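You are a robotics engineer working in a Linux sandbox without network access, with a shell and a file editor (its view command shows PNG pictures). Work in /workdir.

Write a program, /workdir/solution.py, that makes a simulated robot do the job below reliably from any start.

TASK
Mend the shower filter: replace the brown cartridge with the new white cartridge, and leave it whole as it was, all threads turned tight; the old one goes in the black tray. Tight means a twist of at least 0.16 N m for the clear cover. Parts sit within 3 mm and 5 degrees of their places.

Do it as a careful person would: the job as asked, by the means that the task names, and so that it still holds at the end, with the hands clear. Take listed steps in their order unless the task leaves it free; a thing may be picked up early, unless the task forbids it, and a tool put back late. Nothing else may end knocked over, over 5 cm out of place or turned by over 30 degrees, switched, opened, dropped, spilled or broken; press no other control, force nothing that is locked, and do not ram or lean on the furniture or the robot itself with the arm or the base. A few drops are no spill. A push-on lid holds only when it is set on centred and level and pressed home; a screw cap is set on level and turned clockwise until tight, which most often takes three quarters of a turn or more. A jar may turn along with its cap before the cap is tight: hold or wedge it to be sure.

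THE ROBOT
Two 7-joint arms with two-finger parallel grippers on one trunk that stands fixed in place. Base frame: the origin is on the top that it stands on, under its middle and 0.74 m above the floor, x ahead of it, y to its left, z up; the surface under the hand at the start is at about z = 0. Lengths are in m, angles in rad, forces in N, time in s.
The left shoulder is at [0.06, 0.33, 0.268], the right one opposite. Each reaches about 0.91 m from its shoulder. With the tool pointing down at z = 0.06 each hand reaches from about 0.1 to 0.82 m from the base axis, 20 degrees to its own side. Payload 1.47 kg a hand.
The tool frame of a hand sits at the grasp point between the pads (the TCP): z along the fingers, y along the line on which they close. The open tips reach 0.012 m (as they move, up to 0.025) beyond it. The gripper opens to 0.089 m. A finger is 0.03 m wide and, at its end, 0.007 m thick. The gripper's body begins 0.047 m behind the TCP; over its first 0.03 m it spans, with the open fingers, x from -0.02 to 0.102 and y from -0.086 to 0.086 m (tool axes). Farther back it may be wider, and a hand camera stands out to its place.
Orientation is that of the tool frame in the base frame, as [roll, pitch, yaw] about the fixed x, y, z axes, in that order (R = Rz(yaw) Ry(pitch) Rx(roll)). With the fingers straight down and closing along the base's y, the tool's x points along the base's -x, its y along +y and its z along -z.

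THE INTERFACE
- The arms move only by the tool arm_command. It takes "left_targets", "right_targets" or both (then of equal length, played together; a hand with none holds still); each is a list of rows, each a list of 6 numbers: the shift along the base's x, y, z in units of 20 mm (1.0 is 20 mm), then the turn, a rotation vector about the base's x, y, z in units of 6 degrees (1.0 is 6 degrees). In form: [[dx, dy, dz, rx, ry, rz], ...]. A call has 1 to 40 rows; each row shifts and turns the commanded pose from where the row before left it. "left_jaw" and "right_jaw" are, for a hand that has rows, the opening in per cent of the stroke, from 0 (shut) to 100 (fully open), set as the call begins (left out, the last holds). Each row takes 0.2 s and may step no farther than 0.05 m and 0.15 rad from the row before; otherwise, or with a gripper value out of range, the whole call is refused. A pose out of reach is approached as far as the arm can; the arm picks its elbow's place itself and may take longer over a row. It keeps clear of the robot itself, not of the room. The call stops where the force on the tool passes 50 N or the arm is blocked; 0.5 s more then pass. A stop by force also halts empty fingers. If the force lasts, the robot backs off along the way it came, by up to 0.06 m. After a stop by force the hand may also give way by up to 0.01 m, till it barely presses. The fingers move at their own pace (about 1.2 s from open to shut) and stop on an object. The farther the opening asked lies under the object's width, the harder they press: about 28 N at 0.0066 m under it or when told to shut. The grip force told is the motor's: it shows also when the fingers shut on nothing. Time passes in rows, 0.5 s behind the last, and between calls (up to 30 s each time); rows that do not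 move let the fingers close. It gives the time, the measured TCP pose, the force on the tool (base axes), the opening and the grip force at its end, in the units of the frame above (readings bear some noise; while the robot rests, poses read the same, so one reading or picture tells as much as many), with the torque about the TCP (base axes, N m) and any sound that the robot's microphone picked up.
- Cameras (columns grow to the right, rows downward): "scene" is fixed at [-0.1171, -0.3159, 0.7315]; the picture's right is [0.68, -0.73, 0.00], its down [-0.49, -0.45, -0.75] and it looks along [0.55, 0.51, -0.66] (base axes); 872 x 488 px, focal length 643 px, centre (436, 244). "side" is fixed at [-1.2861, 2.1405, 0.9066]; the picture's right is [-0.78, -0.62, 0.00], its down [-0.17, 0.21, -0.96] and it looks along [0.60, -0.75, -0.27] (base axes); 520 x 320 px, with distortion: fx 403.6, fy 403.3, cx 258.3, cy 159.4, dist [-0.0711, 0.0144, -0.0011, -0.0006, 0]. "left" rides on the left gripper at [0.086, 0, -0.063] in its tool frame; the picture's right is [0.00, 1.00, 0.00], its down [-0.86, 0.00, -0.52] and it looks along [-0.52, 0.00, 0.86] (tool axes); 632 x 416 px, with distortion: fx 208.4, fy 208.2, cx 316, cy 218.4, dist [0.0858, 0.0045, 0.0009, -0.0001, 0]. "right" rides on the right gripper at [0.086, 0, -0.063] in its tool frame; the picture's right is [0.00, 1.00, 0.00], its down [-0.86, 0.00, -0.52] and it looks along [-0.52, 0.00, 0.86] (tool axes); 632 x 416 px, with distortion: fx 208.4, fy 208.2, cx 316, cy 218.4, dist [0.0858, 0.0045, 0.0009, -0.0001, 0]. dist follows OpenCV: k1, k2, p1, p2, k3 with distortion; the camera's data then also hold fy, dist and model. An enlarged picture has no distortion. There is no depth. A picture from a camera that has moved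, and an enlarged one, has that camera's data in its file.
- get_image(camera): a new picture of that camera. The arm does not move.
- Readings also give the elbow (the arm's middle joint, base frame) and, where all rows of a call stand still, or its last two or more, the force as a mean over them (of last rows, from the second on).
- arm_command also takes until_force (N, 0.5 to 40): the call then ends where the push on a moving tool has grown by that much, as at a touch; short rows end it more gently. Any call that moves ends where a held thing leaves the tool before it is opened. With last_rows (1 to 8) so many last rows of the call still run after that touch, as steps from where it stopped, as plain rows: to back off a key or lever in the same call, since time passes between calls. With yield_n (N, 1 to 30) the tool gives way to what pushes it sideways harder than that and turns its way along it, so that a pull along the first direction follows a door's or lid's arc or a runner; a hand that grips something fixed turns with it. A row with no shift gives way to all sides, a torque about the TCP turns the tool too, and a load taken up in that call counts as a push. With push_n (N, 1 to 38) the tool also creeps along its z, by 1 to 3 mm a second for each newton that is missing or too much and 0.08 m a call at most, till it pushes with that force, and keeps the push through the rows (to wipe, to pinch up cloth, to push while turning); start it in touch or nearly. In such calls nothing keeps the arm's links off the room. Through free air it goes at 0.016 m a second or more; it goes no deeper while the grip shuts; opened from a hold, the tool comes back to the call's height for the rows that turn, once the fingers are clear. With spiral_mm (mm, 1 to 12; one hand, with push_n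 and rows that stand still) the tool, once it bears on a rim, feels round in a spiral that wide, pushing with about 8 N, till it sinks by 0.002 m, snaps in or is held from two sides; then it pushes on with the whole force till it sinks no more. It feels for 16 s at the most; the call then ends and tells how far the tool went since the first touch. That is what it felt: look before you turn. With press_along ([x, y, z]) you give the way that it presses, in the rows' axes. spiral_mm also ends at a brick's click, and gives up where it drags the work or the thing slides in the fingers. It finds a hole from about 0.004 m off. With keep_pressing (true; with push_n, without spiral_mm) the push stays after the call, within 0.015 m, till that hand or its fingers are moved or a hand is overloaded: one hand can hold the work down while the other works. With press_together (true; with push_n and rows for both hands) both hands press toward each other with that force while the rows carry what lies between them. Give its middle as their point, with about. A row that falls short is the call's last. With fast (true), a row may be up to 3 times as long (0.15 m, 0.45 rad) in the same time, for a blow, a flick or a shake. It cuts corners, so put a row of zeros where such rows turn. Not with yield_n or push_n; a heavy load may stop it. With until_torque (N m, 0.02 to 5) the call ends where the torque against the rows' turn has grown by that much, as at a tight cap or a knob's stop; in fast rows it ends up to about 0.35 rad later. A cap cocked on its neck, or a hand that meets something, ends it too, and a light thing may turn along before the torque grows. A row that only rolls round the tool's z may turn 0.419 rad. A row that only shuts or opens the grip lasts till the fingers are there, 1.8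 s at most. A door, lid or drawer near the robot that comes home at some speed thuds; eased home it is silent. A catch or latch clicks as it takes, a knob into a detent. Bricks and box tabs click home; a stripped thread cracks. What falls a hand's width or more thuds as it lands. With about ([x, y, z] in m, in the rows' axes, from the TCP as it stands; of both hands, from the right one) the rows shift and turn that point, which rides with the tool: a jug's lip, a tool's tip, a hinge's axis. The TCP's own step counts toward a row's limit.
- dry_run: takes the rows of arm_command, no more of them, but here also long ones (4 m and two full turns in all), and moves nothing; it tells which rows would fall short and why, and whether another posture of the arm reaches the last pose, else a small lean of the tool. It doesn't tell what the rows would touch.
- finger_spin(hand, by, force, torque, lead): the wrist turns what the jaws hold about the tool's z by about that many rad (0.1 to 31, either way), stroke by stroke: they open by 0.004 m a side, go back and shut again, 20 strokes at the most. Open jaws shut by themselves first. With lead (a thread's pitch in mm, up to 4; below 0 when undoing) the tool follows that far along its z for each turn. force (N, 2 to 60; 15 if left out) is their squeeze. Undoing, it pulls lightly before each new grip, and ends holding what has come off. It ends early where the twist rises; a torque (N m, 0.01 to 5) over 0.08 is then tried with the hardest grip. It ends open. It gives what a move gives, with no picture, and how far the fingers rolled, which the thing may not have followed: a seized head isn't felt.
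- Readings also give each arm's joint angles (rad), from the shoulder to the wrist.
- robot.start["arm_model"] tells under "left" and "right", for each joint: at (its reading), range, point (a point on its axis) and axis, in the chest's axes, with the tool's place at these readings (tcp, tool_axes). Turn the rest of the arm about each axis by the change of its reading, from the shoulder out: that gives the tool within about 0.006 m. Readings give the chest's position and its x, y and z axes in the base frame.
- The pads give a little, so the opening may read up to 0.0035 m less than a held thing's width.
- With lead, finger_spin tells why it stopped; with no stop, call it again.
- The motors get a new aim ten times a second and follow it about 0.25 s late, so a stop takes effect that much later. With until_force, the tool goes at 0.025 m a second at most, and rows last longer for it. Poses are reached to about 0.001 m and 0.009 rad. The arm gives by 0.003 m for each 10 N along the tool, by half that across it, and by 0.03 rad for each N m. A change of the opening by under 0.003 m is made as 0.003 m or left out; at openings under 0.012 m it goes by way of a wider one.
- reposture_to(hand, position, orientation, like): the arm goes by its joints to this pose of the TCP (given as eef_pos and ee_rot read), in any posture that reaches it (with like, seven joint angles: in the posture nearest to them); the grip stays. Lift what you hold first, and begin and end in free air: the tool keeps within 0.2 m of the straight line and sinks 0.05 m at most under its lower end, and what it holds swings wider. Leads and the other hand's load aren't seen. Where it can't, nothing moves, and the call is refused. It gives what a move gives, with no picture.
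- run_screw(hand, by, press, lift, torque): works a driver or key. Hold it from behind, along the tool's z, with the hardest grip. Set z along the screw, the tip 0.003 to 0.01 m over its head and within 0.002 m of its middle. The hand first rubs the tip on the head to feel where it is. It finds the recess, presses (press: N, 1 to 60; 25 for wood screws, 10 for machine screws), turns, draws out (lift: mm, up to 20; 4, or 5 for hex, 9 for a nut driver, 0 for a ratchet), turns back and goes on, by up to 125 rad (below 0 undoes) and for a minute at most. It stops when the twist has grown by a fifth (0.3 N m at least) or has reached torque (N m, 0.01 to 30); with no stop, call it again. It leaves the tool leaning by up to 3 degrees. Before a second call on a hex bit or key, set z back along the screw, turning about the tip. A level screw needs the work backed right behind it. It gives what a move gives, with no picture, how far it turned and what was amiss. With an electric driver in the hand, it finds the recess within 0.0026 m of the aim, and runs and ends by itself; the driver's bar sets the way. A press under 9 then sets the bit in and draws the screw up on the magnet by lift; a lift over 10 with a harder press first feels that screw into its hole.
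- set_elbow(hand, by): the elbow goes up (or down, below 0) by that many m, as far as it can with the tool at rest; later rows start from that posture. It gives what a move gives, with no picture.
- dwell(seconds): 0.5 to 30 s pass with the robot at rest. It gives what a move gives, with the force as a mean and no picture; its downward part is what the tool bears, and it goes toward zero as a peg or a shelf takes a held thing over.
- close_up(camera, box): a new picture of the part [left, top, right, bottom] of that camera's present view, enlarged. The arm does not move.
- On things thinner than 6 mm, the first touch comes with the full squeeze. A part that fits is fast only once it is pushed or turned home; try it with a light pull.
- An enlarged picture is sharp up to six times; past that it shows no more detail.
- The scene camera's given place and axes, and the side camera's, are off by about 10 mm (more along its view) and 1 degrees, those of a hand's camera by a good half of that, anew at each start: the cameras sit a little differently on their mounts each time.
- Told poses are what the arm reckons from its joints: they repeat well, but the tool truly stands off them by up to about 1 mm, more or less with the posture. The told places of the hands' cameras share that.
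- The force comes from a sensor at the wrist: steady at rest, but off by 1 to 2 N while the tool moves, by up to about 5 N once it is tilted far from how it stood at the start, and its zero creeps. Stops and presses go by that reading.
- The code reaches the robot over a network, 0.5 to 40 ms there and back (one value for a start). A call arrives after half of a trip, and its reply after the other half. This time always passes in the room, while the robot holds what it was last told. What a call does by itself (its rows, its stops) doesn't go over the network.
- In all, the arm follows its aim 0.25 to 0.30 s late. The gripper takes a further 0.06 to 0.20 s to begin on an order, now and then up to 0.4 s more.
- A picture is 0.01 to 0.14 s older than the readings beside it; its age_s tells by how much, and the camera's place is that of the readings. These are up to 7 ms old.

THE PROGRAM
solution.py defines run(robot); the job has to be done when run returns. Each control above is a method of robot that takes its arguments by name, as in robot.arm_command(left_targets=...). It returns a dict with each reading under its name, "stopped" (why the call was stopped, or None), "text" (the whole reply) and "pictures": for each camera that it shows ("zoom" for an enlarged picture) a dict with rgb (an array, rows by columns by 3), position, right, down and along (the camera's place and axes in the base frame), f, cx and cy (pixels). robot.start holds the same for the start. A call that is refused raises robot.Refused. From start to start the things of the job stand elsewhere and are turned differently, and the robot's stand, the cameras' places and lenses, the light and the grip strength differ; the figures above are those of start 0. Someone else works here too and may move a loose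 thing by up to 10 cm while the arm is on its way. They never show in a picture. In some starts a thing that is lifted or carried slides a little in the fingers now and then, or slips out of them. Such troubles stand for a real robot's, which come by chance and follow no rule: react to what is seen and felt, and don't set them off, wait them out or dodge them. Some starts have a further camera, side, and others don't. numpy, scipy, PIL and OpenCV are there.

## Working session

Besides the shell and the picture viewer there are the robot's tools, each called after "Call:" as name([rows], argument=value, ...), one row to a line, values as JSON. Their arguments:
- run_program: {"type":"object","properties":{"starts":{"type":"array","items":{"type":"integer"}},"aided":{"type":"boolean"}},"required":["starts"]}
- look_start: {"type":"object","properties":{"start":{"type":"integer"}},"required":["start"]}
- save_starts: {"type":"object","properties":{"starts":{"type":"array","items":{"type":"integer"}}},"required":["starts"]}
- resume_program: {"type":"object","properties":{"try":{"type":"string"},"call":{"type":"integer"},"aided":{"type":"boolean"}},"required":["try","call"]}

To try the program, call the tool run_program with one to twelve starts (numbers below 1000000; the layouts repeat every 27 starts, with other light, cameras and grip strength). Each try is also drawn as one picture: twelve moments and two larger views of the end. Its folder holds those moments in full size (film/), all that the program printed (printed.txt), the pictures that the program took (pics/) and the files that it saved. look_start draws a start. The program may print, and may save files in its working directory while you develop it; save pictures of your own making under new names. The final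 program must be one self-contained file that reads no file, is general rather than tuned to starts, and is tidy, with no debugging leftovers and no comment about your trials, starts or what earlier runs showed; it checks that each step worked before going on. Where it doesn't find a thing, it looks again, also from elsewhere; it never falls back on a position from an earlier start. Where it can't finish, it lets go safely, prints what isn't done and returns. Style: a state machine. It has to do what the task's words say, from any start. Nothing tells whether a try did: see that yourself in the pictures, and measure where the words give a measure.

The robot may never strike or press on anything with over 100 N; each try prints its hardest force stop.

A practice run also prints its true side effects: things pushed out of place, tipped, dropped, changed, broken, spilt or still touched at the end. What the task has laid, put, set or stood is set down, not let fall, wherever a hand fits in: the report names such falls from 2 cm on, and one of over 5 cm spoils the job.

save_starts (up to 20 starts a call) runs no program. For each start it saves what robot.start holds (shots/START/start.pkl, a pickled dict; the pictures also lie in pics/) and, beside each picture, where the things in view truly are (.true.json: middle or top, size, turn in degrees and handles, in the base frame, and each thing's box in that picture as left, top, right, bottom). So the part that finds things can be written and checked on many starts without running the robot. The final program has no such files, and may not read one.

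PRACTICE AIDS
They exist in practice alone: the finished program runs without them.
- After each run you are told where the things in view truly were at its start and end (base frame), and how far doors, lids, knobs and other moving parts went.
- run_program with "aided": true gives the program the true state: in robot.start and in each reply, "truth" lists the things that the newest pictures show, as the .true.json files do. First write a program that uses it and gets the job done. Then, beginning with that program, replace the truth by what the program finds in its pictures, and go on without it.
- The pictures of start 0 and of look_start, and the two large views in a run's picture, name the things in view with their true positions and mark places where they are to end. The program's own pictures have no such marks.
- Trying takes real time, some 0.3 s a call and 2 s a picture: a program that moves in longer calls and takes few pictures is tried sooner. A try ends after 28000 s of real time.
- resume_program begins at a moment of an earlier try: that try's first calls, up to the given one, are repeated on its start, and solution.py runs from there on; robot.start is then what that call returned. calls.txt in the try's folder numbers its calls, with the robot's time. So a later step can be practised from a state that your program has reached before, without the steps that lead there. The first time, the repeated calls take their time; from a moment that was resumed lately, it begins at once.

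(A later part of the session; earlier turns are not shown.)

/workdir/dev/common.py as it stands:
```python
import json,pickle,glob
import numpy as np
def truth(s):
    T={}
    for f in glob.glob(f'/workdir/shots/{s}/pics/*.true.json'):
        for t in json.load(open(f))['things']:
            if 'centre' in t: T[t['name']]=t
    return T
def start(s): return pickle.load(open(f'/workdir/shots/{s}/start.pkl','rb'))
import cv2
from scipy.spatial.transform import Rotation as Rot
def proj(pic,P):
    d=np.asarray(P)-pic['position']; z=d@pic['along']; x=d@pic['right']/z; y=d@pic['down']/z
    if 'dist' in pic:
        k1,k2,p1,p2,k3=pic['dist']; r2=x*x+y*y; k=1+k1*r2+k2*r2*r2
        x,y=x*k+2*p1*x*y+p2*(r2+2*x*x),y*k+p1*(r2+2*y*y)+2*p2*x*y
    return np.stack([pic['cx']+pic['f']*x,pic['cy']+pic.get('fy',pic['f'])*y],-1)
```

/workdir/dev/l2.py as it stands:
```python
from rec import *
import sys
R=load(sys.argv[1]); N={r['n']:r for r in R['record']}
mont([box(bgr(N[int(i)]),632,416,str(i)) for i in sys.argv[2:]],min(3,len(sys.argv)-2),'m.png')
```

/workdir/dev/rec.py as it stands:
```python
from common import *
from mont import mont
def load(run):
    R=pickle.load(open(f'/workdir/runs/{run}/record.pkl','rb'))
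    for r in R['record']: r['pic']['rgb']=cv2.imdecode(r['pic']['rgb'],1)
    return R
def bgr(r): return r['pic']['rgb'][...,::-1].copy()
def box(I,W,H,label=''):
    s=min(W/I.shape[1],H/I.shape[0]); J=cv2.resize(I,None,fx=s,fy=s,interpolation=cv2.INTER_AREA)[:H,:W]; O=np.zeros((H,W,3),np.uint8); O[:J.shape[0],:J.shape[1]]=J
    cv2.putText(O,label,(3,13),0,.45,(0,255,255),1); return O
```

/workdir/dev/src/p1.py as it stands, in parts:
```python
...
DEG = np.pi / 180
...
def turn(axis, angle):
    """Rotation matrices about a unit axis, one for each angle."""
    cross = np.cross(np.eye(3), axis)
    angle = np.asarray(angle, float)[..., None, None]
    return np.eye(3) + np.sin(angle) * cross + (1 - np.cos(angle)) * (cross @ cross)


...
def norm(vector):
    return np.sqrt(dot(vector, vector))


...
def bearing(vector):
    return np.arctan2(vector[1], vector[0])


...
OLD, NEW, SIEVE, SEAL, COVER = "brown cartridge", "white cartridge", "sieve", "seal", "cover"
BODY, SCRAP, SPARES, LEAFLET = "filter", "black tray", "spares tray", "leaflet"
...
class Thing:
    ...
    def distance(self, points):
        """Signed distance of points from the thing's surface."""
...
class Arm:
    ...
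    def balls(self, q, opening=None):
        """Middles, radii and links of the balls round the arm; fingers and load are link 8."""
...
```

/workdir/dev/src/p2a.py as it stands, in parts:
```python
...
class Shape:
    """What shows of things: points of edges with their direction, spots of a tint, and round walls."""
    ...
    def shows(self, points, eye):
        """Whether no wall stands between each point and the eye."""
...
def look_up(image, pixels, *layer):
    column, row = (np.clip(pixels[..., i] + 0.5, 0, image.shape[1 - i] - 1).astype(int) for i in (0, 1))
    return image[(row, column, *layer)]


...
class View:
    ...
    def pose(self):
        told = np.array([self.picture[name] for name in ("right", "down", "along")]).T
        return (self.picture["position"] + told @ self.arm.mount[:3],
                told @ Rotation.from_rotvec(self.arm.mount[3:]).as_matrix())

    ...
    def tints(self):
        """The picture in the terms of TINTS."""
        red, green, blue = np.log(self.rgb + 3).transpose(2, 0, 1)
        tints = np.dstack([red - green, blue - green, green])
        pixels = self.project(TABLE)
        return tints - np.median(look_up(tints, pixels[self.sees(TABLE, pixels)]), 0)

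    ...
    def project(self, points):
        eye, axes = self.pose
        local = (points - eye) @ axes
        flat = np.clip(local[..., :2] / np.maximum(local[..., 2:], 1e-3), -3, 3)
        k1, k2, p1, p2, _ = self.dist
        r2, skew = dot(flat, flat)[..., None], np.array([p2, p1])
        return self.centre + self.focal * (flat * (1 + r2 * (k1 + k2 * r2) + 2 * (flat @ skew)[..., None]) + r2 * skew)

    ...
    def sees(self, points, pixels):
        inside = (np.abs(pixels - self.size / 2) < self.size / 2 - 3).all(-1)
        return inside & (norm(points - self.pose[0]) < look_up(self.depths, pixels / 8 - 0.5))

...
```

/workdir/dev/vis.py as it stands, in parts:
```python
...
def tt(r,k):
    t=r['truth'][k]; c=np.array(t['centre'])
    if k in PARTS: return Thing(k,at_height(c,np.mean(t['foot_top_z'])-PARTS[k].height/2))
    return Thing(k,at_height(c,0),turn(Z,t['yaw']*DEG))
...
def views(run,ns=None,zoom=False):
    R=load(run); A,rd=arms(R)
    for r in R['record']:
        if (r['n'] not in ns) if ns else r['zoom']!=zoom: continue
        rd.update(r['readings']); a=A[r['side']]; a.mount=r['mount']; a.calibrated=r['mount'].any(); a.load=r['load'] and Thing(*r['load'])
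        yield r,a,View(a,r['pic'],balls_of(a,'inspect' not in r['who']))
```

View /workdir/dev/m.png

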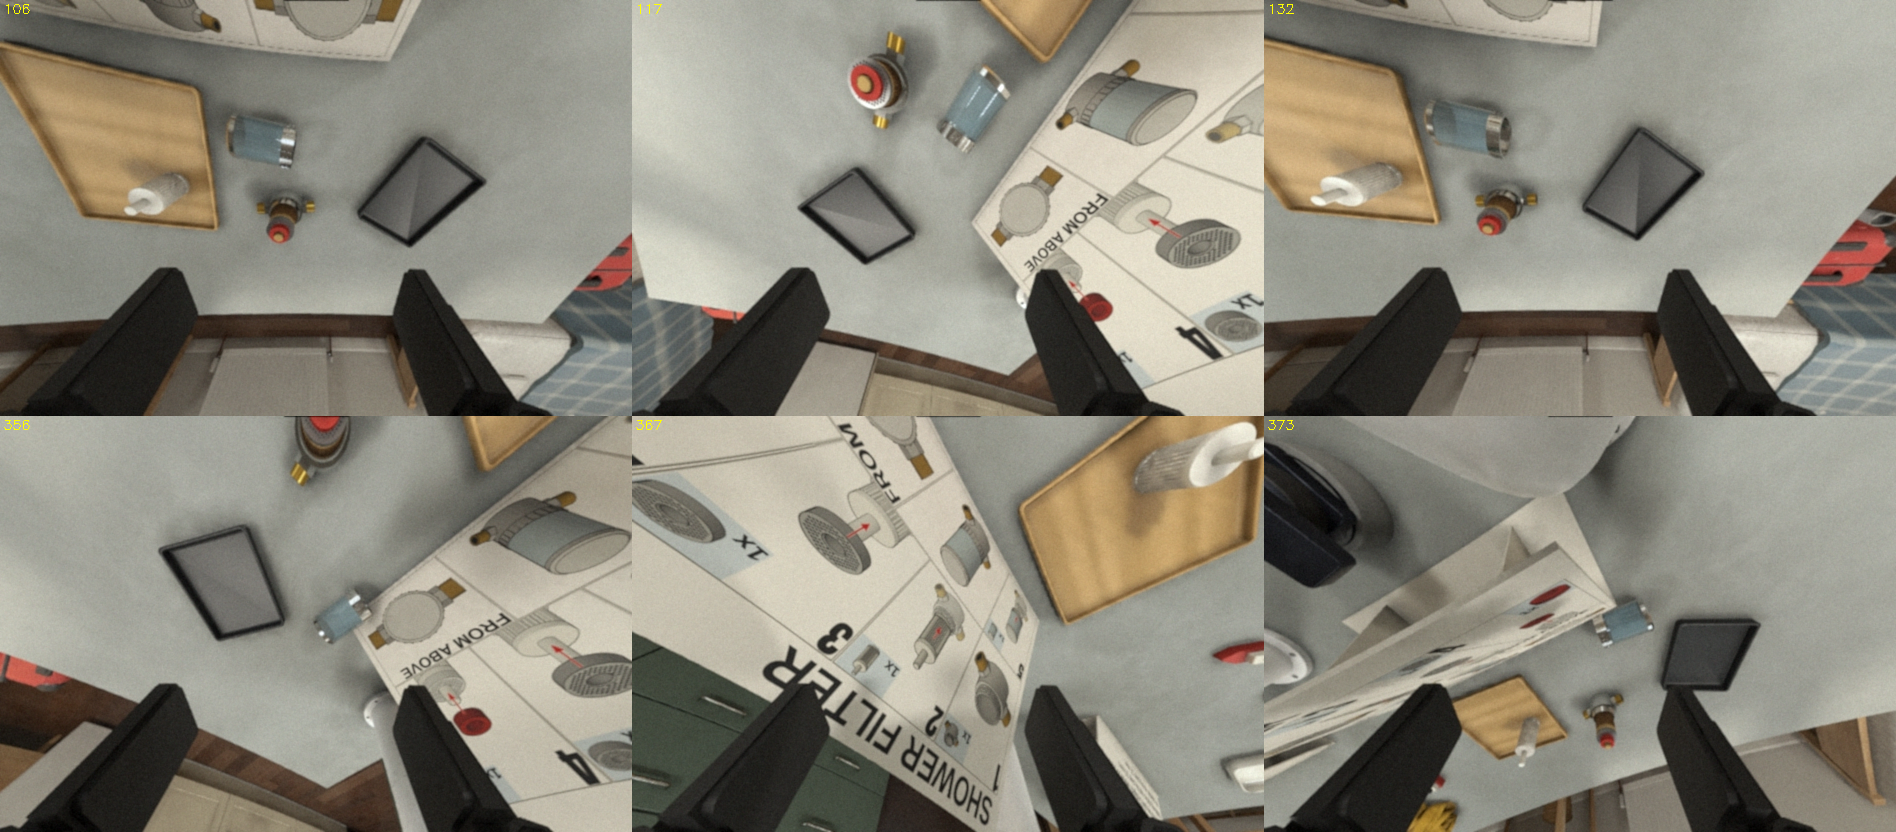

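```bash
cd /workdir/dev && ls ../runs | tr '\n' ' '; cat > ct.py <<'E'
from vis import *
import glob
D={}
for run in [os.path.basename(p) for p in sorted(glob.glob('../runs/02[1-6]_start*')) if os.path.exists(p+'/record.pkl')]:
    acc={}
    for r,a,v in views(run):
        T=r['truth'][COVER]
        if not T or not a.calibrated or (a.load and a.load.kind==COVER) or COVER not in r['things']: continue
        if T['tilt']>2: continue
        t=tt(r,COVER)
        if norm(t.foot-r['things'][COVER][0])>0.01 or norm(t.foot-v.pose[0])>0.4: continue
        state='old' if OLD in r['stack'] and COVER in r['stack'] else 'new' if COVER in r['stack'] else 'tray' if t.foot[2]>0.003 else 'bare'
        for h in (8,25,40,60):
            pts=t.foot+0.029*(turn(Z,np.arange(16)*np.pi/8)@X)+Z*h/1000
            px=v.project(pts); ok=Shape([t],0.008).shows(pts,v.pose[0])&v.sees(pts,px)
            if ok.sum()>3: acc.setdefault((state,h),[]).append(look_up(v.tints,px[ok]))
    for k,x in acc.items(): D.setdefault(k,[]).append(np.vstack(x))
for k in sorted(D):
    x=np.vstack(D[k]); m=np.array([np.median(y,0) for y in D[k]])
    print(k,len(D[k]),np.median(x,0).round(2),(np.percentile(x,84,0)-np.percentile(x,16,0)).round(2)/2,m.std(0).round(2))
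E
python3 ct.py
```

```text
003_start0 004_start0 005_start0 006_start1 006_start2 006_start27 006_start3 006_start4 006_start5 006_start54 006_start81 007_start0 008_start0 009_start0 010_start0 011_start0 012_start0 013_start12 014_start0 015_start0 015_start3 016_start3 017_start10 017_start13 017_start19 017_start22 017_start3 017_start5 018_start3 019_start19 020_start10 020_start101 020_start3 020_start5 021_start11 021_start14 021_start6 021_start7 021_start8 021_start9 022_start15 022_start16 022_start17 022_start9 023_start16 024_start16 025_start16 026_start17 026_start18 026_start20 026_start21 026_start23 ('bare', 8) 13 [-0.   -0.   -0.41] [0.015 0.02  0.205] [0.   0.01 0.1 ]
('bare', 25) 13 [-0.02  0.02 -0.29] [0.03  0.025 0.28 ] [0.01 0.01 0.12]
('bare', 40) 13 [-0.03  0.02 -0.28] [0.035 0.025 0.29 ] [0.01 0.01 0.11]
('bare', 60) 13 [-0.04  0.02 -0.27] [0.045 0.025 0.285] [0.01 0.01 0.11]
('new', 8) 10 [ 0.   -0.01 -0.23] [0.02  0.025 0.195] [0.01 0.01 0.08]
('new', 25) 10 [-0.01  0.   -0.23] [0.03 0.03 0.22] [0.01 0.01 0.07]
('new', 40) 10 [-0.01  0.01 -0.25] [0.025 0.02  0.24 ] [0.01 0.01 0.09]
('new', 60) 10 [-0.02  0.01 -0.18] [0.03 0.02 0.19] [0.01 0.01 0.07]
('old', 8) 14 [ 0.   -0.01 -0.28] [0.025 0.025 0.17 ] [0.01 0.02 0.13]
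('old', 25) 14 [ 0.01 -0.01 -0.26] [0.035 0.035 0.16 ] [0.02 0.02 0.1 ]
('old', 40) 14 [-0.01  0.   -0.27] [0.025 0.03  0.21 ] [0.01 0.01 0.12]
('old', 60) 14 [-0.01 -0.   -0.19] [0.015 0.02  0.23 ] [0.01 0.01 0.12]
```

```bash
cd /workdir/dev && cat > ct2.py <<'E'
from vis import *
import glob
crops=[]
def lying(T):
    c=np.array(T['centre']); return c
for run,ns in (('026_start23',[106,117,132,356,373]),('026_start20',[255])):
    for r,a,v in views(run,ns):
        c=np.array(r['truth'][COVER]['centre']); p=v.project(c).astype(int)
        print(run,r['n'],np.median(v.tints[p[1]-5:p[1]+6,p[0]-5:p[0]+6].reshape(-1,3),0).round(2), r['truth'][COVER])
D={}
for run in [os.path.basename(p) for p in sorted(glob.glob('../runs/02[1-6]_start*')) if os.path.exists(p+'/record.pkl')]:
    for r,a,v in views(run):
        T=r['truth'][COVER]
        if not T or not a.calibrated or (a.load and a.load.kind==COVER) or COVER not in r['things']: continue
        if T['tilt']>2: continue
        t=tt(r,COVER); d=v.pose[0]-t.middle
        if norm(t.foot-r['things'][COVER][0])>0.01 or norm(d)>0.4 or norm(d[:2])<0.5*d[2]: continue
        state='old' if OLD in r['stack'] and COVER in r['stack'] else 'new' if COVER in r['stack'] else 'tray' if t.foot[2]>0.003 else 'bare'
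        pts=t.foot+0.0285*(turn(Z,np.linspace(-.8,.8,5)+bearing(d))@X)+Z*0.045; px=v.project(pts); ok=v.sees(pts,px)
        if ok.all(): D.setdefault(state,[]).append(look_up(v.tints,px))
for k in D: x=np.vstack(D[k]); print(k,len(x),*np.percentile(x,[10,50,90],axis=0).round(2))
E
python3 ct2.py | cut -c1-250; python3 l2.py 026_start23 $(sed -n 613,682p ../runs/026_start23/log.txt | grep close_up | tail -3 | awk '{print substr($1,2)}'); sed -n 668,699p ../runs/026_start23/log.txt | sed 's/  */ /g; s/ q \[[^]]*\]//' | cut -c1-150
```

```text
026_start23 106 [-0.13  0.07 -0.26] {'name': 'clear cover', 'centre': [0.394, 0.073, 0.029], 'size': [0.058, 0.058, 0.085], 'yaw': 170.0, 'tilt': 90, 'foot_top_z': [-0.011, 0.069]}
026_start23 117 [-0.12  0.07 -0.22] {'name': 'clear cover', 'centre': [0.394, 0.073, 0.029], 'size': [0.058, 0.058, 0.085], 'yaw': 170.0, 'tilt': 90, 'foot_top_z': [-0.011, 0.069]}
026_start23 132 [-0.13  0.07 -0.27] {'name': 'clear cover', 'centre': [0.394, 0.073, 0.029], 'size': [0.058, 0.058, 0.085], 'yaw': 170.0, 'tilt': 90, 'foot_top_z': [-0.011, 0.069]}
026_start23 356 [-0.13  0.07 -0.16] {'name': 'clear cover', 'centre': [0.33, 0.231, 0.029], 'size': [0.058, 0.058, 0.085], 'yaw': -8.0, 'tilt': 90, 'foot_top_z': [0.0, 0.058]}
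026_start23 373 [-0.16  0.09 -0.31] {'name': 'clear cover', 'centre': [0.33, 0.231, 0.029], 'size': [0.058, 0.058, 0.085], 'yaw': -8.0, 'tilt': 90, 'foot_top_z': [0.0, 0.058]}
026_start20 255 [-0.21  0.1  -0.26] {'name': 'clear cover', 'centre': [0.301, 0.153, 0.043], 'size': [0.058, 0.058, 0.085], 'yaw': -81.0, 'tilt': 0, 'foot_top_z': [0.0, 0.085]}
old 90 [-0.03 -0.08 -0.65] [-0.01  0.   -0.35] [ 0.06  0.02 -0.11]
bare 680 [-0.11  0.01 -0.75] [-0.07  0.04 -0.5 ] [-0.02  0.07 -0.25]
new 170 [-0.07 -0.02 -0.54] [-0.02  0.01 -0.35] [ 0.01  0.03 -0.1 ]
 V sight fit 0.34 cover e[98.8 31.6 14.2] tilt 160/90 
 #327 search/seek/sight/look close_up
 V sight fit 0.27 cover e[ 70.5 35.4 117.8] tilt 145/90 
 #328 search/seek/sight/look close_up
 V sight fit 0.18 cover e[78.7 21.5 24.2] tilt 130/90 
 V sift 93025 0.89 0.69 0.52 cover e[-1.1 27.2 13.6] tilt 163/90
 #329 search/seek/sight/look close_up
 V sight fit 0.43 cover e[-3.1 23.5 5.5] tilt 164/90 
 V sight fit 0.46 cover e[-4. 23. 3.3] tilt 164/90 
 #330 search/seek/sight/look close_up
 V sight fit 0.45 cover e[-1.4 -2.5 -1.1] tilt 106/90 
 V sight fit 0.61 cover e[-1.1 0.5 -0.3] tilt 90/90 
 #331 search/seek/sight/look close_up
 V sight fit 0.34 cover e[ -3.9 -15.8 -6.1] tilt 92/90 
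STATE pick cover right cpu 153
 #332 approach/travel/swing/swing r t 376.5 [ 0.5032 -0.1452 0.5239] F [-1.3 0.5 -0.1] Mz -0.1 w 0.0888 0.0 
 #333 travel/swing/swing/swing r t 378.7 [ 0.553 -0.1372 0.3644] F [-0.8 0.2 -0.2] Mz -0.09 w 0.0888 0.1 
 #334 travel/swing/swing/swing r t 379.8 [ 0.5372 -0.0845 0.2935] F [-0.8 0.6 -0.5] Mz -0.13 w 0.0888 0.1 {'stopped': 'ght hanm was blocked (upper arm
 #335 pick/approach/travel/swing r t 382.2 [ 0.5372 -0.0846 0.4033] F [-0.5 0. -0.1] Mz -0.07 w 0.0888 0.1 {'the right upper arm leant on something, u
 #336 approach/travel/swing/swing r t 384.1 [ 0.4313 -0.1045 0.6893] F [-1.8 0.3 -1.9] Mz -0.12 w 0.0888 0.2 
 #337 approach/travel/swing/swing r t 385.9 [0.4811 0.0883 0.5445] F [-1.5 0.2 -1.7] Mz -0.07 w 0.0888 0.1 
 #338 approach/travel/swing/swing r t 388.2 [0.4476 0.0899 0.1295] F [-0.1 0. -1. ] Mz -0.01 w 0.0888 0.1 
 #339 approach/travel/swing/swing r t 390.6 [0.3912 0.065 0.2748] F [-0.7 -0.1 0.3] Mz -0.1 w 0.0888 0.1 
 #340 pick/approach/travel/swing r t 392.7 [0.3913 0.0639 0.165 ] F [-0.2 0. 0.5] Mz -0.04 w 0.0888 0.1 
 #341 approach/spread/jaw/rest r t 393.8 [0.3913 0.0639 0.165 ] F [-0.2 0.1 0.3] Mz -0.05 w 0.08 0.1 
 #342 approach/locate/review/look get_image
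 #343 approach/locate/sight/look close_up
 V sight fit 0.59 cover e[-0.8 0.2 0.9] tilt 91/90 
 #344 pick/grasp/feel/glide r t 401.0 [0.3913 0.0642 0.0404] F [-0.5 0.1 0.7] Mz -0.08 w 0.08 0.0 
 #345 grasp/grip/jaw/rest r t 402.9 [0.3916 0.0641 0.0406] F [-0.5 0.2 0.6] Mz -0.08 w 0.0576 27.2 
 #346 pick/lift/rise/glide r t 405.5 [0.3913 0.064 0.1908] F [-0.3 0.3 -0.7] Mz -0.07 w 0.0576 27.4 
STATE park cover right cpu 154
```

View /workdir/dev/m.png

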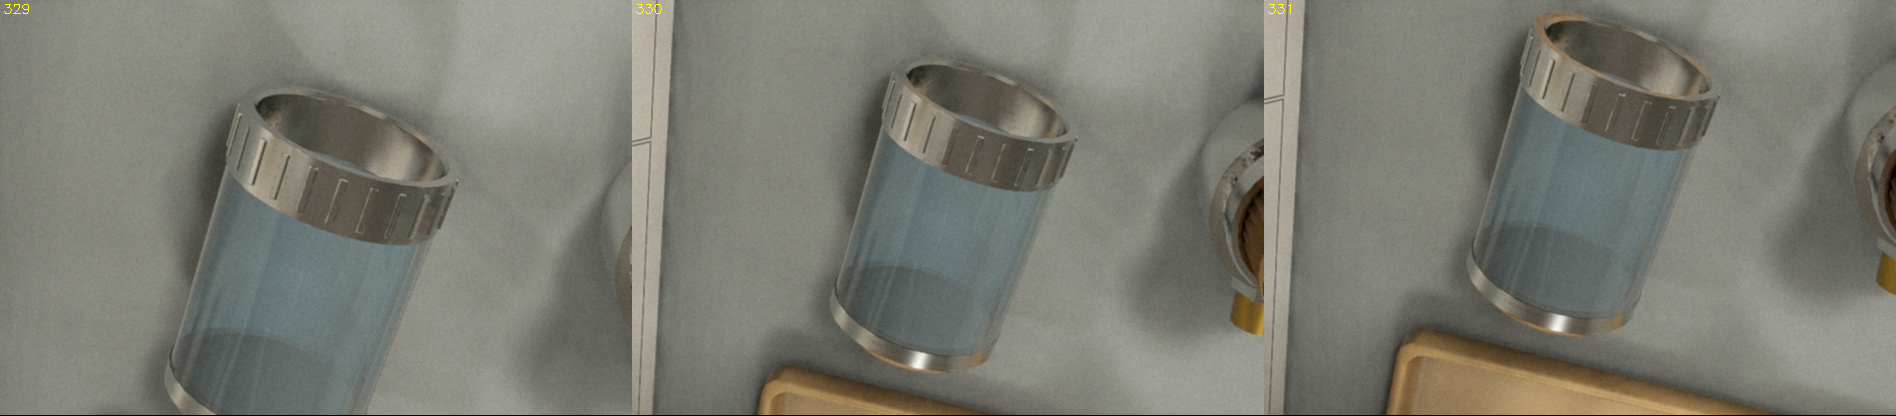

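```bash
cd /workdir/dev && grep -E "^  #(31[5-8]|33[2-9]) " ../runs/026_start23/log.txt | sed 's/  */ /g' | cut -c1-330; grep -E "^ *33[3-5]" ../runs/026_start23/calls.txt | cut -c1-400; grep -l "blocked" ../runs/02*/log.txt; grep -h -c "leant" ../runs/02*/log.txt | tr '\n' ' '; tail -5 ../runs/026_start23/printed.txt | cut -c1-600
```

```text
 #315 search/seek/sight/look close_up
 #316 search/seek/sight/look close_up
 #317 search/seek/sight/look close_up
 #318 search/look_from/travel/swing r t 367.8 [0.4068 0.1382 0.2896] F [ 0.2 0.4 -0.5] Mz 0.03 w 0.0888 0.0 q [ 0.9 0.4 0.1 1.4 -0. 1.4 -0.8] 
 #332 approach/travel/swing/swing r t 376.5 [ 0.5032 -0.1452 0.5239] F [-1.3 0.5 -0.1] Mz -0.1 w 0.0888 0.0 q [ 1.5 -0.7 -0.7 1.9 -0.9 1.2 -0.3] 
 #333 travel/swing/swing/swing r t 378.7 [ 0.553 -0.1372 0.3644] F [-0.8 0.2 -0.2] Mz -0.09 w 0.0888 0.1 q [ 1.9 -1.2 -1.1 2.2 -1.3 1.1 -0. ] 
 #334 travel/swing/swing/swing r t 379.8 [ 0.5372 -0.0845 0.2935] F [-0.8 0.6 -0.5] Mz -0.13 w 0.0888 0.1 q [ 2.1 -1.4 -1.2 2.2 -1.5 1.1 0.1] {'stopped': 'ght hanm was blocked (upper arm on some', 'the right upper arm leant on something, up to 34 N': '', 'stopped (right hand)': 'the arm was blocked (upper arm on something outsid
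 #335 pick/approach/travel/swing r t 382.2 [ 0.5372 -0.0846 0.4033] F [-0.5 0. -0.1] Mz -0.07 w 0.0888 0.1 q [ 2.1 -1.2 -1. 2. -1.2 1.2 -0. ] {'the right upper arm leant on something, up to 9 N': '', 'unlike': array([-0.09, 0.12, -0.05, 0.01, 0.11, -0.13, -0.04])}
 #336 approach/travel/swing/swing r t 384.1 [ 0.4313 -0.1045 0.6893] F [-1.8 0.3 -1.9] Mz -0.12 w 0.0888 0.2 q [ 1.2 -0.6 -0.2 1.9 -1.2 1. 0.1] 
 #337 approach/travel/swing/swing r t 385.9 [0.4811 0.0883 0.5445] F [-1.5 0.2 -1.7] Mz -0.07 w 0.0888 0.1 q [ 0.5 -0.1 0.6 1.7 -1.3 1. 0.2] 
 #338 approach/travel/swing/swing r t 388.2 [0.4476 0.0899 0.1295] F [-0.1 0. -1. ] Mz -0.01 w 0.0888 0.1 q [-0.1 0.6 1.2 2. -1.3 0.9 0.2] 
 #339 approach/travel/swing/swing r t 390.6 [0.3912 0.065 0.2748] F [-0.7 -0.1 0.3] Mz -0.1 w 0.0888 0.1 q [-0.8 1.4 1.9 2.3 -1.4 0.9 0.2] 
333 378.7 s reposture_to
334 379.8 s reposture_to
335 382.2 s reposture_to
../runs/026_start23/log.txt
3 0 0 0 0 0 0 0 0 0 0 0 0 0 0 0 0 0 2   REFUSED reposture_to it found no way there; nothing moved [1.3003009970651715, 0.2864488423464051, -0.0003589424789229635, 1.4997559619054415, 9.271988831204761e-05, 1.3553878650096727, -1.5584336783936634]
  REFUSED reposture_to it found no way there; nothing moved [1.3003009970651707, 0.2864488423464051, -0.0003589424789219812, 1.4997559619054415, 9.271988831174418e-05, 1.3553878650096727, -1.858433678393663]
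search: the cover is nowhere to be seen
Not done: the white cartridge is not fitted; the sieve is not fitted; the seal is not fitted; the cover is not fitted; the brown cartridge is not in the black tray; the cover is not tightened.
SUMMARY calls 484 pictures 324 setbacks {('PARK', 'cover'): 2, ('SEARCH', 'cover'): 2} cpu 242
```

```bash
cd /workdir/dev && grep -h "leant" ../runs/020_start10/log.txt | sed 's/  */ /g' | cut -c1-300; cat > bl.py <<'E'
from vis import *
r,a,v=next(views('026_start23',[319]))
things={k:Thing(k,*x) for k,x in r['things'].items()}
print(things[LEAFLET].foot,bearing(things[LEAFLET].axes[:,0])/DEG,r['truth'][LEAFLET])
for q in ([2.1,-1.4,-1.2,2.2,-1.5,1.1,0.1],[1.9,-1.2,-1.1,2.2,-1.3,1.1,0]):
    m,rad,l=a.balls(np.array(q)); print(np.c_[m,rad,l,things[LEAFLET].distance(m)-rad][(l>=2)&(l<=4)].round(3))
R=load('026_start23'); print([(t['name'],t.get('centre',t.get('top')),t.get('size')) for t in R['start']['truth']])
E
python3 bl.py; ls ../runs/026_start23/film
```

```text
 #108 pull/feel/glide l t 180.8 [0.5555 0.0884 0.081 ] F [-0.3 -2. 1. ] Mz -0.1 w 0.062 0.1 q [-0.2 1. 0.3 1.4 0.9 1.6 -2.4] {'the left upper arm leant on something, up to 19 N': ''}
 #109 pull/feel/glide l t 183.9 [0.5316 0.0458 0.0684] F [-0.2 -1.8 0.8] Mz -0.1 w 0.062 0.1 q [-0.1 1. 0.3 1.5 0.9 1.5 -2.4] {'the left upper arm leant on something, up to 18 N': ''}
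 #118 pull/withdraw/glide l t 199.6 [0.557 0.089 0.0792] F [ 0. -1.8 0.9] Mz -0.13 w 0.0696 0.0 q [-0.1 1. 0.3 1.4 0.9 1.6 -2.4] {'the left upper arm leant on something, up to 8 N': ''}
[0.1778 0.0304 0.    ] 87.71310989664731 {'name': 'shower filter leaflet', 'centre': [0.198, 0.033, 0.133], 'size': [0.42, 0.193, 0.265], 'yaw': 86.0, 'tilt': 0, 'foot_top_z': [0.0, 0.265]}
[[ 0.069 -0.325  0.268  0.065  2.     0.091]
 [ 0.095 -0.389  0.28   0.06   2.     0.154]
 [ 0.125 -0.44   0.29   0.06   2.     0.204]
 [ 0.15  -0.483  0.299  0.06   3.     0.247]
 [ 0.191 -0.52   0.347  0.055  3.     0.301]
 [ 0.237 -0.553  0.36   0.055  3.     0.346]
 [ 0.258 -0.55   0.309  0.055  3.     0.34 ]
 [ 0.274 -0.548  0.272  0.058  4.     0.333]
 [ 0.329 -0.51   0.287  0.05   4.     0.328]
 [ 0.379 -0.47   0.321  0.055  4.     0.325]
 [ 0.356 -0.473  0.376  0.055  4.     0.332]
 [ 0.369 -0.427  0.395  0.05   4.     0.318]]
[[ 0.07  -0.327  0.268  0.065  2.     0.092]
 [ 0.081 -0.392  0.293  0.06   2.     0.16 ]
 [ 0.099 -0.445  0.315  0.06   2.     0.213]
 [ 0.114 -0.489  0.333  0.06   3.     0.258]
 [ 0.14  -0.523  0.393  0.055  3.     0.313]
 [ 0.177 -0.561  0.417  0.055  3.     0.359]
 [ 0.206 -0.57   0.371  0.055  3.     0.358]
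 [ 0.227 -0.576  0.338  0.058  4.     0.358]
 [ 0.286 -0.545  0.358  0.05   4.     0.359]
 [ 0.336 -0.509  0.395  0.055  4.     0.355]
 [ 0.304 -0.499  0.445  0.055  4.     0.351]
 [ 0.322 -0.454  0.46   0.05   4.     0.337]]
[('shower filter body', [0.503, 0.093, 0.024], [0.098, 0.058, 0.047]), ('white cartridge', [0.468, -0.084, 0.054], [0.04, 0.04, 0.097]), ('steel sieve', [0.503, 0.093, 0.087], [0.04, 0.04, 0.01]), ('red seal', [0.503, 0.093, 0.097], [0.027, 0.027, 0.01]), ('clear cover', [0.503, 0.093, 0.078], [0.058, 0.058, 0.085]), ('brown cartridge', [0.503, 0.093, 0.061], [0.04, 0.04, 0.097]), ('black tray', [0.487, 0.317, 0.005], [0.114, 0.144]), ('spares tray', [0.433, -0.125, 0.008], [0.21, 0.225, 0.016]), ('shower filter leaflet', [0.181, 0.025, 0.133], [0.42, 0.193, 0.265]), ('black tray', [0.487, 0.317, 0.011], [0.13, 0.16, 0.022])]
00_0s.png
01_32s.png
02_65s.png
03_87s.png
04_110s.png
05_137s.png
06_191s.png
07_238s.png
08_296s.png
09_368s.png
10_484s.png
11_581s.png
```

View /workdir/runs/026_start23/film.png

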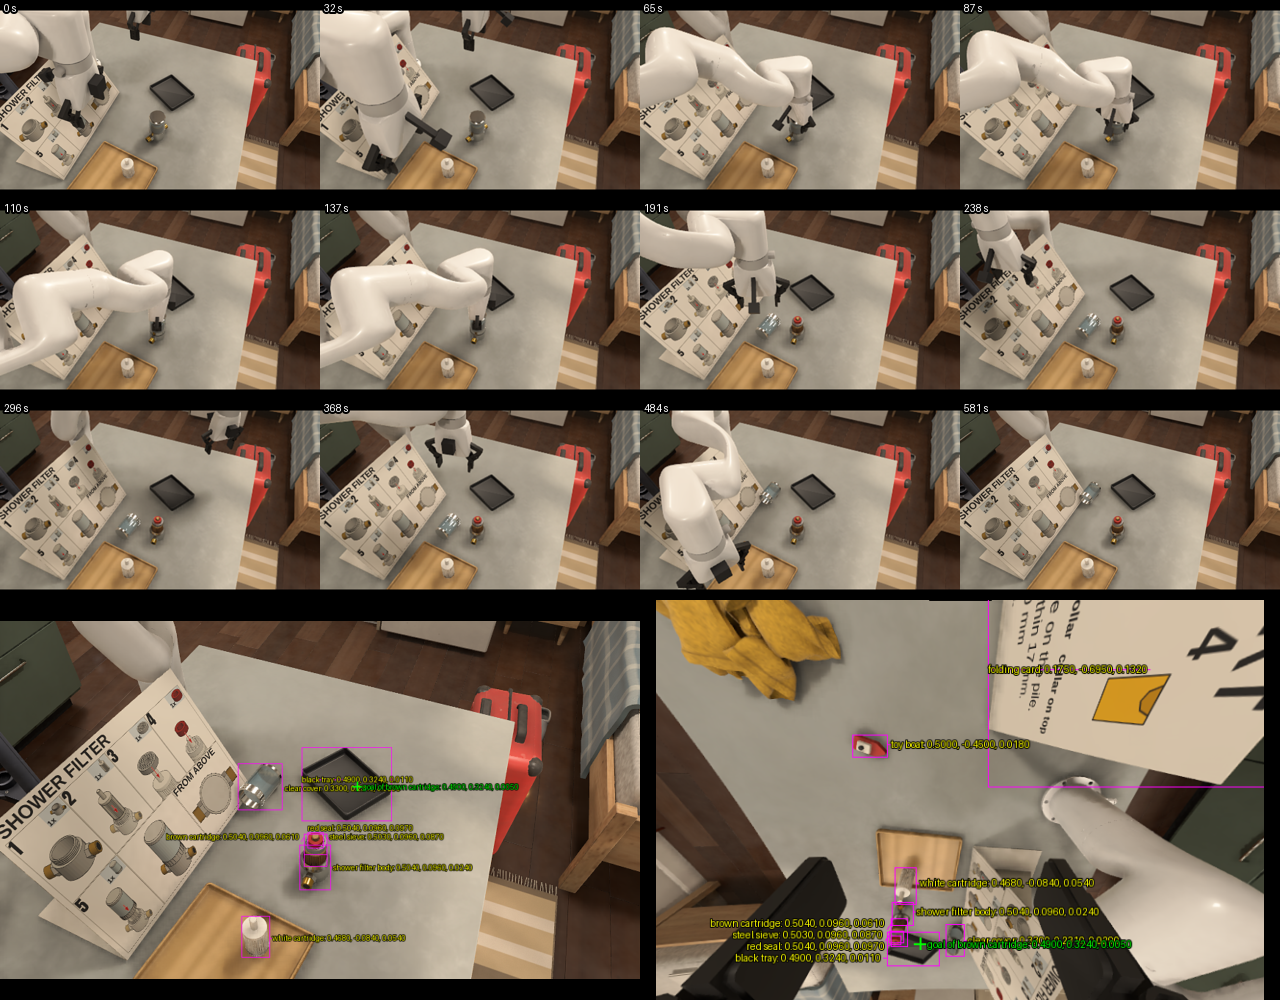

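```bash
cd /workdir && ls shots | tr '\n' ' '; ls shots/0 shots/0/pics 2>/dev/null; cat dev/t5.py | head -30; python3 - <<'E'
import json,glob,os
job={'shower filter body','white cartridge','steel sieve','red seal','clear cover','brown cartridge','black tray','spares tray','shower filter leaflet'}
for s in range(27):
    T={}
    for k in range(s,200,27):
      for f in glob.glob(f'/workdir/shots/{k}/**/*.true.json',recursive=True):
        d=json.load(open(f)); d=d if isinstance(d,list) else d.get('things',d)
        for t in d:
            if 'centre' in t: T.setdefault(t['name'],t)
    g=lambda n:tuple(round(x,2) for x in T[n]['centre'][:2]) if n in T else None
    print(s,'B',g('shower filter body'),'K',g('black tray'),'S',g('spares tray'),'L',g('shower filter leaflet'),[(n[:9],g(n),t['size'][2],t['yaw']) for n,t in T.items() if n not in job])
E
```

```text
0 1 10 11 12 13 14 15 16 17 18 19 2 20 21 22 23 24 25 26 3 4 5 6 7 8 9 shots/0:
pics
start.pkl

shots/0/pics:
000_left.json
000_left.png
000_left.true.json
000_right.json
000_right.png
000_right.true.json
000_scene.json
000_scene.png
000_scene.true.json
000_side.json
000_side.png
000_side.true.json
import sys,types
from common import *
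for f in ('p1','p2a','p2b','p3'): exec(compile(open(f'/workdir/dev/src/{f}.py').read(),f,'exec'))
NAMES={BODY:'shower filter body',OLD:'brown cartridge',NEW:'white cartridge',SIEVE:'steel sieve',SEAL:'red seal',COVER:'clear cover',SCRAP:'black tray',SPARES:'spares tray',LEAFLET:'shower filter leaflet'}
def hp(body,heading,lean):
    axes=hand_axes(heading,lean); tips=body.foot-unit(at_height(axes[:,2],0))*(0.033+0.015*np.cos(lean))+Z*(0.004+0.015*abs(np.sin(lean)))
    tcp=tips-axes[:,2]*tip_reach(0.021); aside=tcp-0.05*axes[:,2]
    return [(aside+0.1*Z-0.04*axes[:,2],axes),(aside,axes),(tcp,axes)]
for s in map(int,sys.argv[1:]):
    T=truth(s); job=Job(types.SimpleNamespace(start=start(s),Refused=KeyError))
    def tt(k):
        t=T.get(NAMES[k]) or T[NAMES[BODY]]; c=np.array(t['centre'])
        if k in PARTS: return Thing(k,at_height(c,.005 if k==NEW else PARTS[k].seat))
        return Thing(k,at_height(c,0),turn(Z,t['yaw']*DEG))
    job.things.update({k:tt(k) for k in NAMES}); job.stack[:]=[OLD,SIEVE,SEAL,COVER]
    job.arm=job.worker=min(job.arms,key=lambda a:norm(job.things[NEW].foot-a.shoulder)); H=job.helper; b=job.things[BODY]; out=[]
    H.readings[H.side+'_grip_width']=.021
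    for dy in (0,30,60,90,120,150):
        sides=list(product(bearing(b.axes[:,0])+dy*DEG+np.array([0,np.pi]),np.array([-65,-55,-45,-35,25,35,45,55])*DEG))
        P=job.planner.plans(H,[hp(b,*x) for x in sides],other_q=np.zeros(7),opening=.045,touching=job.scene.names(BODY)); best=(0,0); seen=Counter()
        for p in P:
            seen[p.option]+=1
            if seen[p.option]>2: continue
            H.readings[H.side+'_joint angles']=p.postures[-1]
            with suppress(NoWay): lo,hi=job.sweep(); best=max(best,(hi-lo,sides[p.option][1]/DEG))
        out.append('%.1f/%3.0f'%best)
    print(s,T[NAMES[BODY]]['yaw'],*out)
0 B (0.37, 0.17) K (0.35, -0.06) S (0.32, 0.38) L (0.6, 0.22) []
1 B (0.55, -0.08) K (0.46, 0.12) S (0.44, -0.26) L (0.19, 0.02) []
2 B (0.35, 0.13) K (0.21, -0.06) S (0.27, 0.32) L (0.54, 0.02) []
3 B (0.22, 0.12) K (0.26, -0.09) S (0.27, 0.31) L (0.55, 0.14) []
4 B (0.3, 0.11) K (0.23, -0.1) S (0.27, 0.31) L (0.55, 0.14) [('toy boat', (0.2, 0.65), 0.035, -20.0)]
5 B (0.2, 0.04) K (0.31, -0.11) S (0.32, 0.24) L (0.59, 0.01) []
6 B (0.31, 0.1) K (0.26, -0.07) S (0.27, 0.31) L (0.54, 0.12) []
7 B (0.3, 0.18) K (0.28, -0.07) S (0.32, 0.38) L (0.6, 0.17) [('toy boat', (0.25, 0.7), 0.035, -20.0)]
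8 B (0.38, 0.19) K (0.28, -0.06) S (0.32, 0.38) L (0.59, 0.18) [('toy boat', (0.25, 0.7), 0.035, -20.0)]
9 B (0.2, 0.12) K (0.3, -0.06) S (0.32, 0.38) L (0.57, 0.2) [('toy boat', (0.25, 0.7), 0.035, -20.0)]
10 B (0.52, 0.03) K (0.51, 0.25) S (0.43, -0.18) L (0.18, 0.02) []
11 B (0.3, 0.17) K (0.33, -0.07) S (0.31, 0.38) L (0.58, 0.18) [('toy boat', (0.25, 0.7), 0.035, -20.0)]
12 B (0.41, 0.14) K (0.35, -0.06) S (0.32, 0.35) L (0.58, 0.08) []
13 B (0.4, 0.09) K (0.31, -0.08) S (0.33, 0.27) L (0.59, 0.08) []
14 B (0.26, 0.06) K (0.26, -0.1) S (0.32, 0.27) L (0.59, 0.11) []
15 B (0.22, 0.15) K (0.23, -0.05) S (0.32, 0.35) L (0.58, 0.07) [('toy boat', (0.25, 0.7), 0.035, -20.0)]
16 B (0.2, 0.12) K (0.33, -0.08) S (0.32, 0.33) L (0.59, 0.24) []
17 B (0.39, 0.15) K (0.3, -0.06) S (0.32, 0.33) L (0.58, 0.15) []
18 B (0.29, 0.11) K (0.33, -0.07) S (0.33, 0.38) L (0.58, 0.06) []
19 B (0.33, 0.12) K (0.34, -0.06) S (0.32, 0.33) L (0.6, 0.22) []
20 B (0.4, 0.11) K (0.3, -0.06) S (0.32, 0.35) L (0.59, 0.23) []
21 B (0.27, 0.13) K (0.25, -0.07) S (0.32, 0.36) L (0.59, 0.22) []
22 B (0.22, 0.1) K (0.21, -0.08) S (0.27, 0.32) L (0.55, 0.06) [('toy boat', (0.2, 0.65), 0.035, -20.0)]
23 B (0.5, 0.09) K (0.49, 0.32) S (0.43, -0.12) L (0.18, 0.03) []
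24 B (0.23, 0.12) K (0.22, -0.05) S (0.26, 0.31) L (0.55, 0.1) [('toy boat', (0.2, 0.65), 0.035, -20.0)]
25 B (0.23, 0.12) K (0.28, -0.05) S (0.31, 0.35) L (0.59, 0.22) [('toy boat', (0.25, 0.7), 0.035, -20.0)]
26 B (0.2, 0.12) K (0.29, -0.11) S (0.28, 0.32) L (0.54, 0.2) [('toy boat', (0.2, 0.65), 0.035, -20.0)]
```

```bash
cd /workdir && ls runs/026_start20/pics | head -8; ls runs/026_start20/pics | wc -l; grep -l "folding" -r runs/*/pics/*.json runs/*/*.txt 2>/dev/null | head; ls; python3 - <<'E'
import cv2,glob,numpy as np
I=[]
for s in range(27):
    f=f'/workdir/shots/{s}/pics/000_side.png'
    im=cv2.imread(f)
    if im is not None:
        h,w=im.shape[:2]; im=cv2.resize(im[h//4:3*h//4,w//4:3*w//4],(480,300),interpolation=cv2.INTER_CUBIC); cv2.putText(im,str(s),(5,20),0,.7,(0,255,255),2); I.append(im)
print(len(I)); I=I[:12]
cv2.imwrite('/workdir/dev/m.png',np.vstack([np.hstack(I[i:i+4]) for i in range(0,len(I)//4*4,4)]))
E
```

```text
000_left.json
000_left.png
000_right.json
000_right.png
000_scene.json
000_scene.png
000_side.json
000_side.png
120
dev
pics
runs
shots
solution.py
start0
27
```

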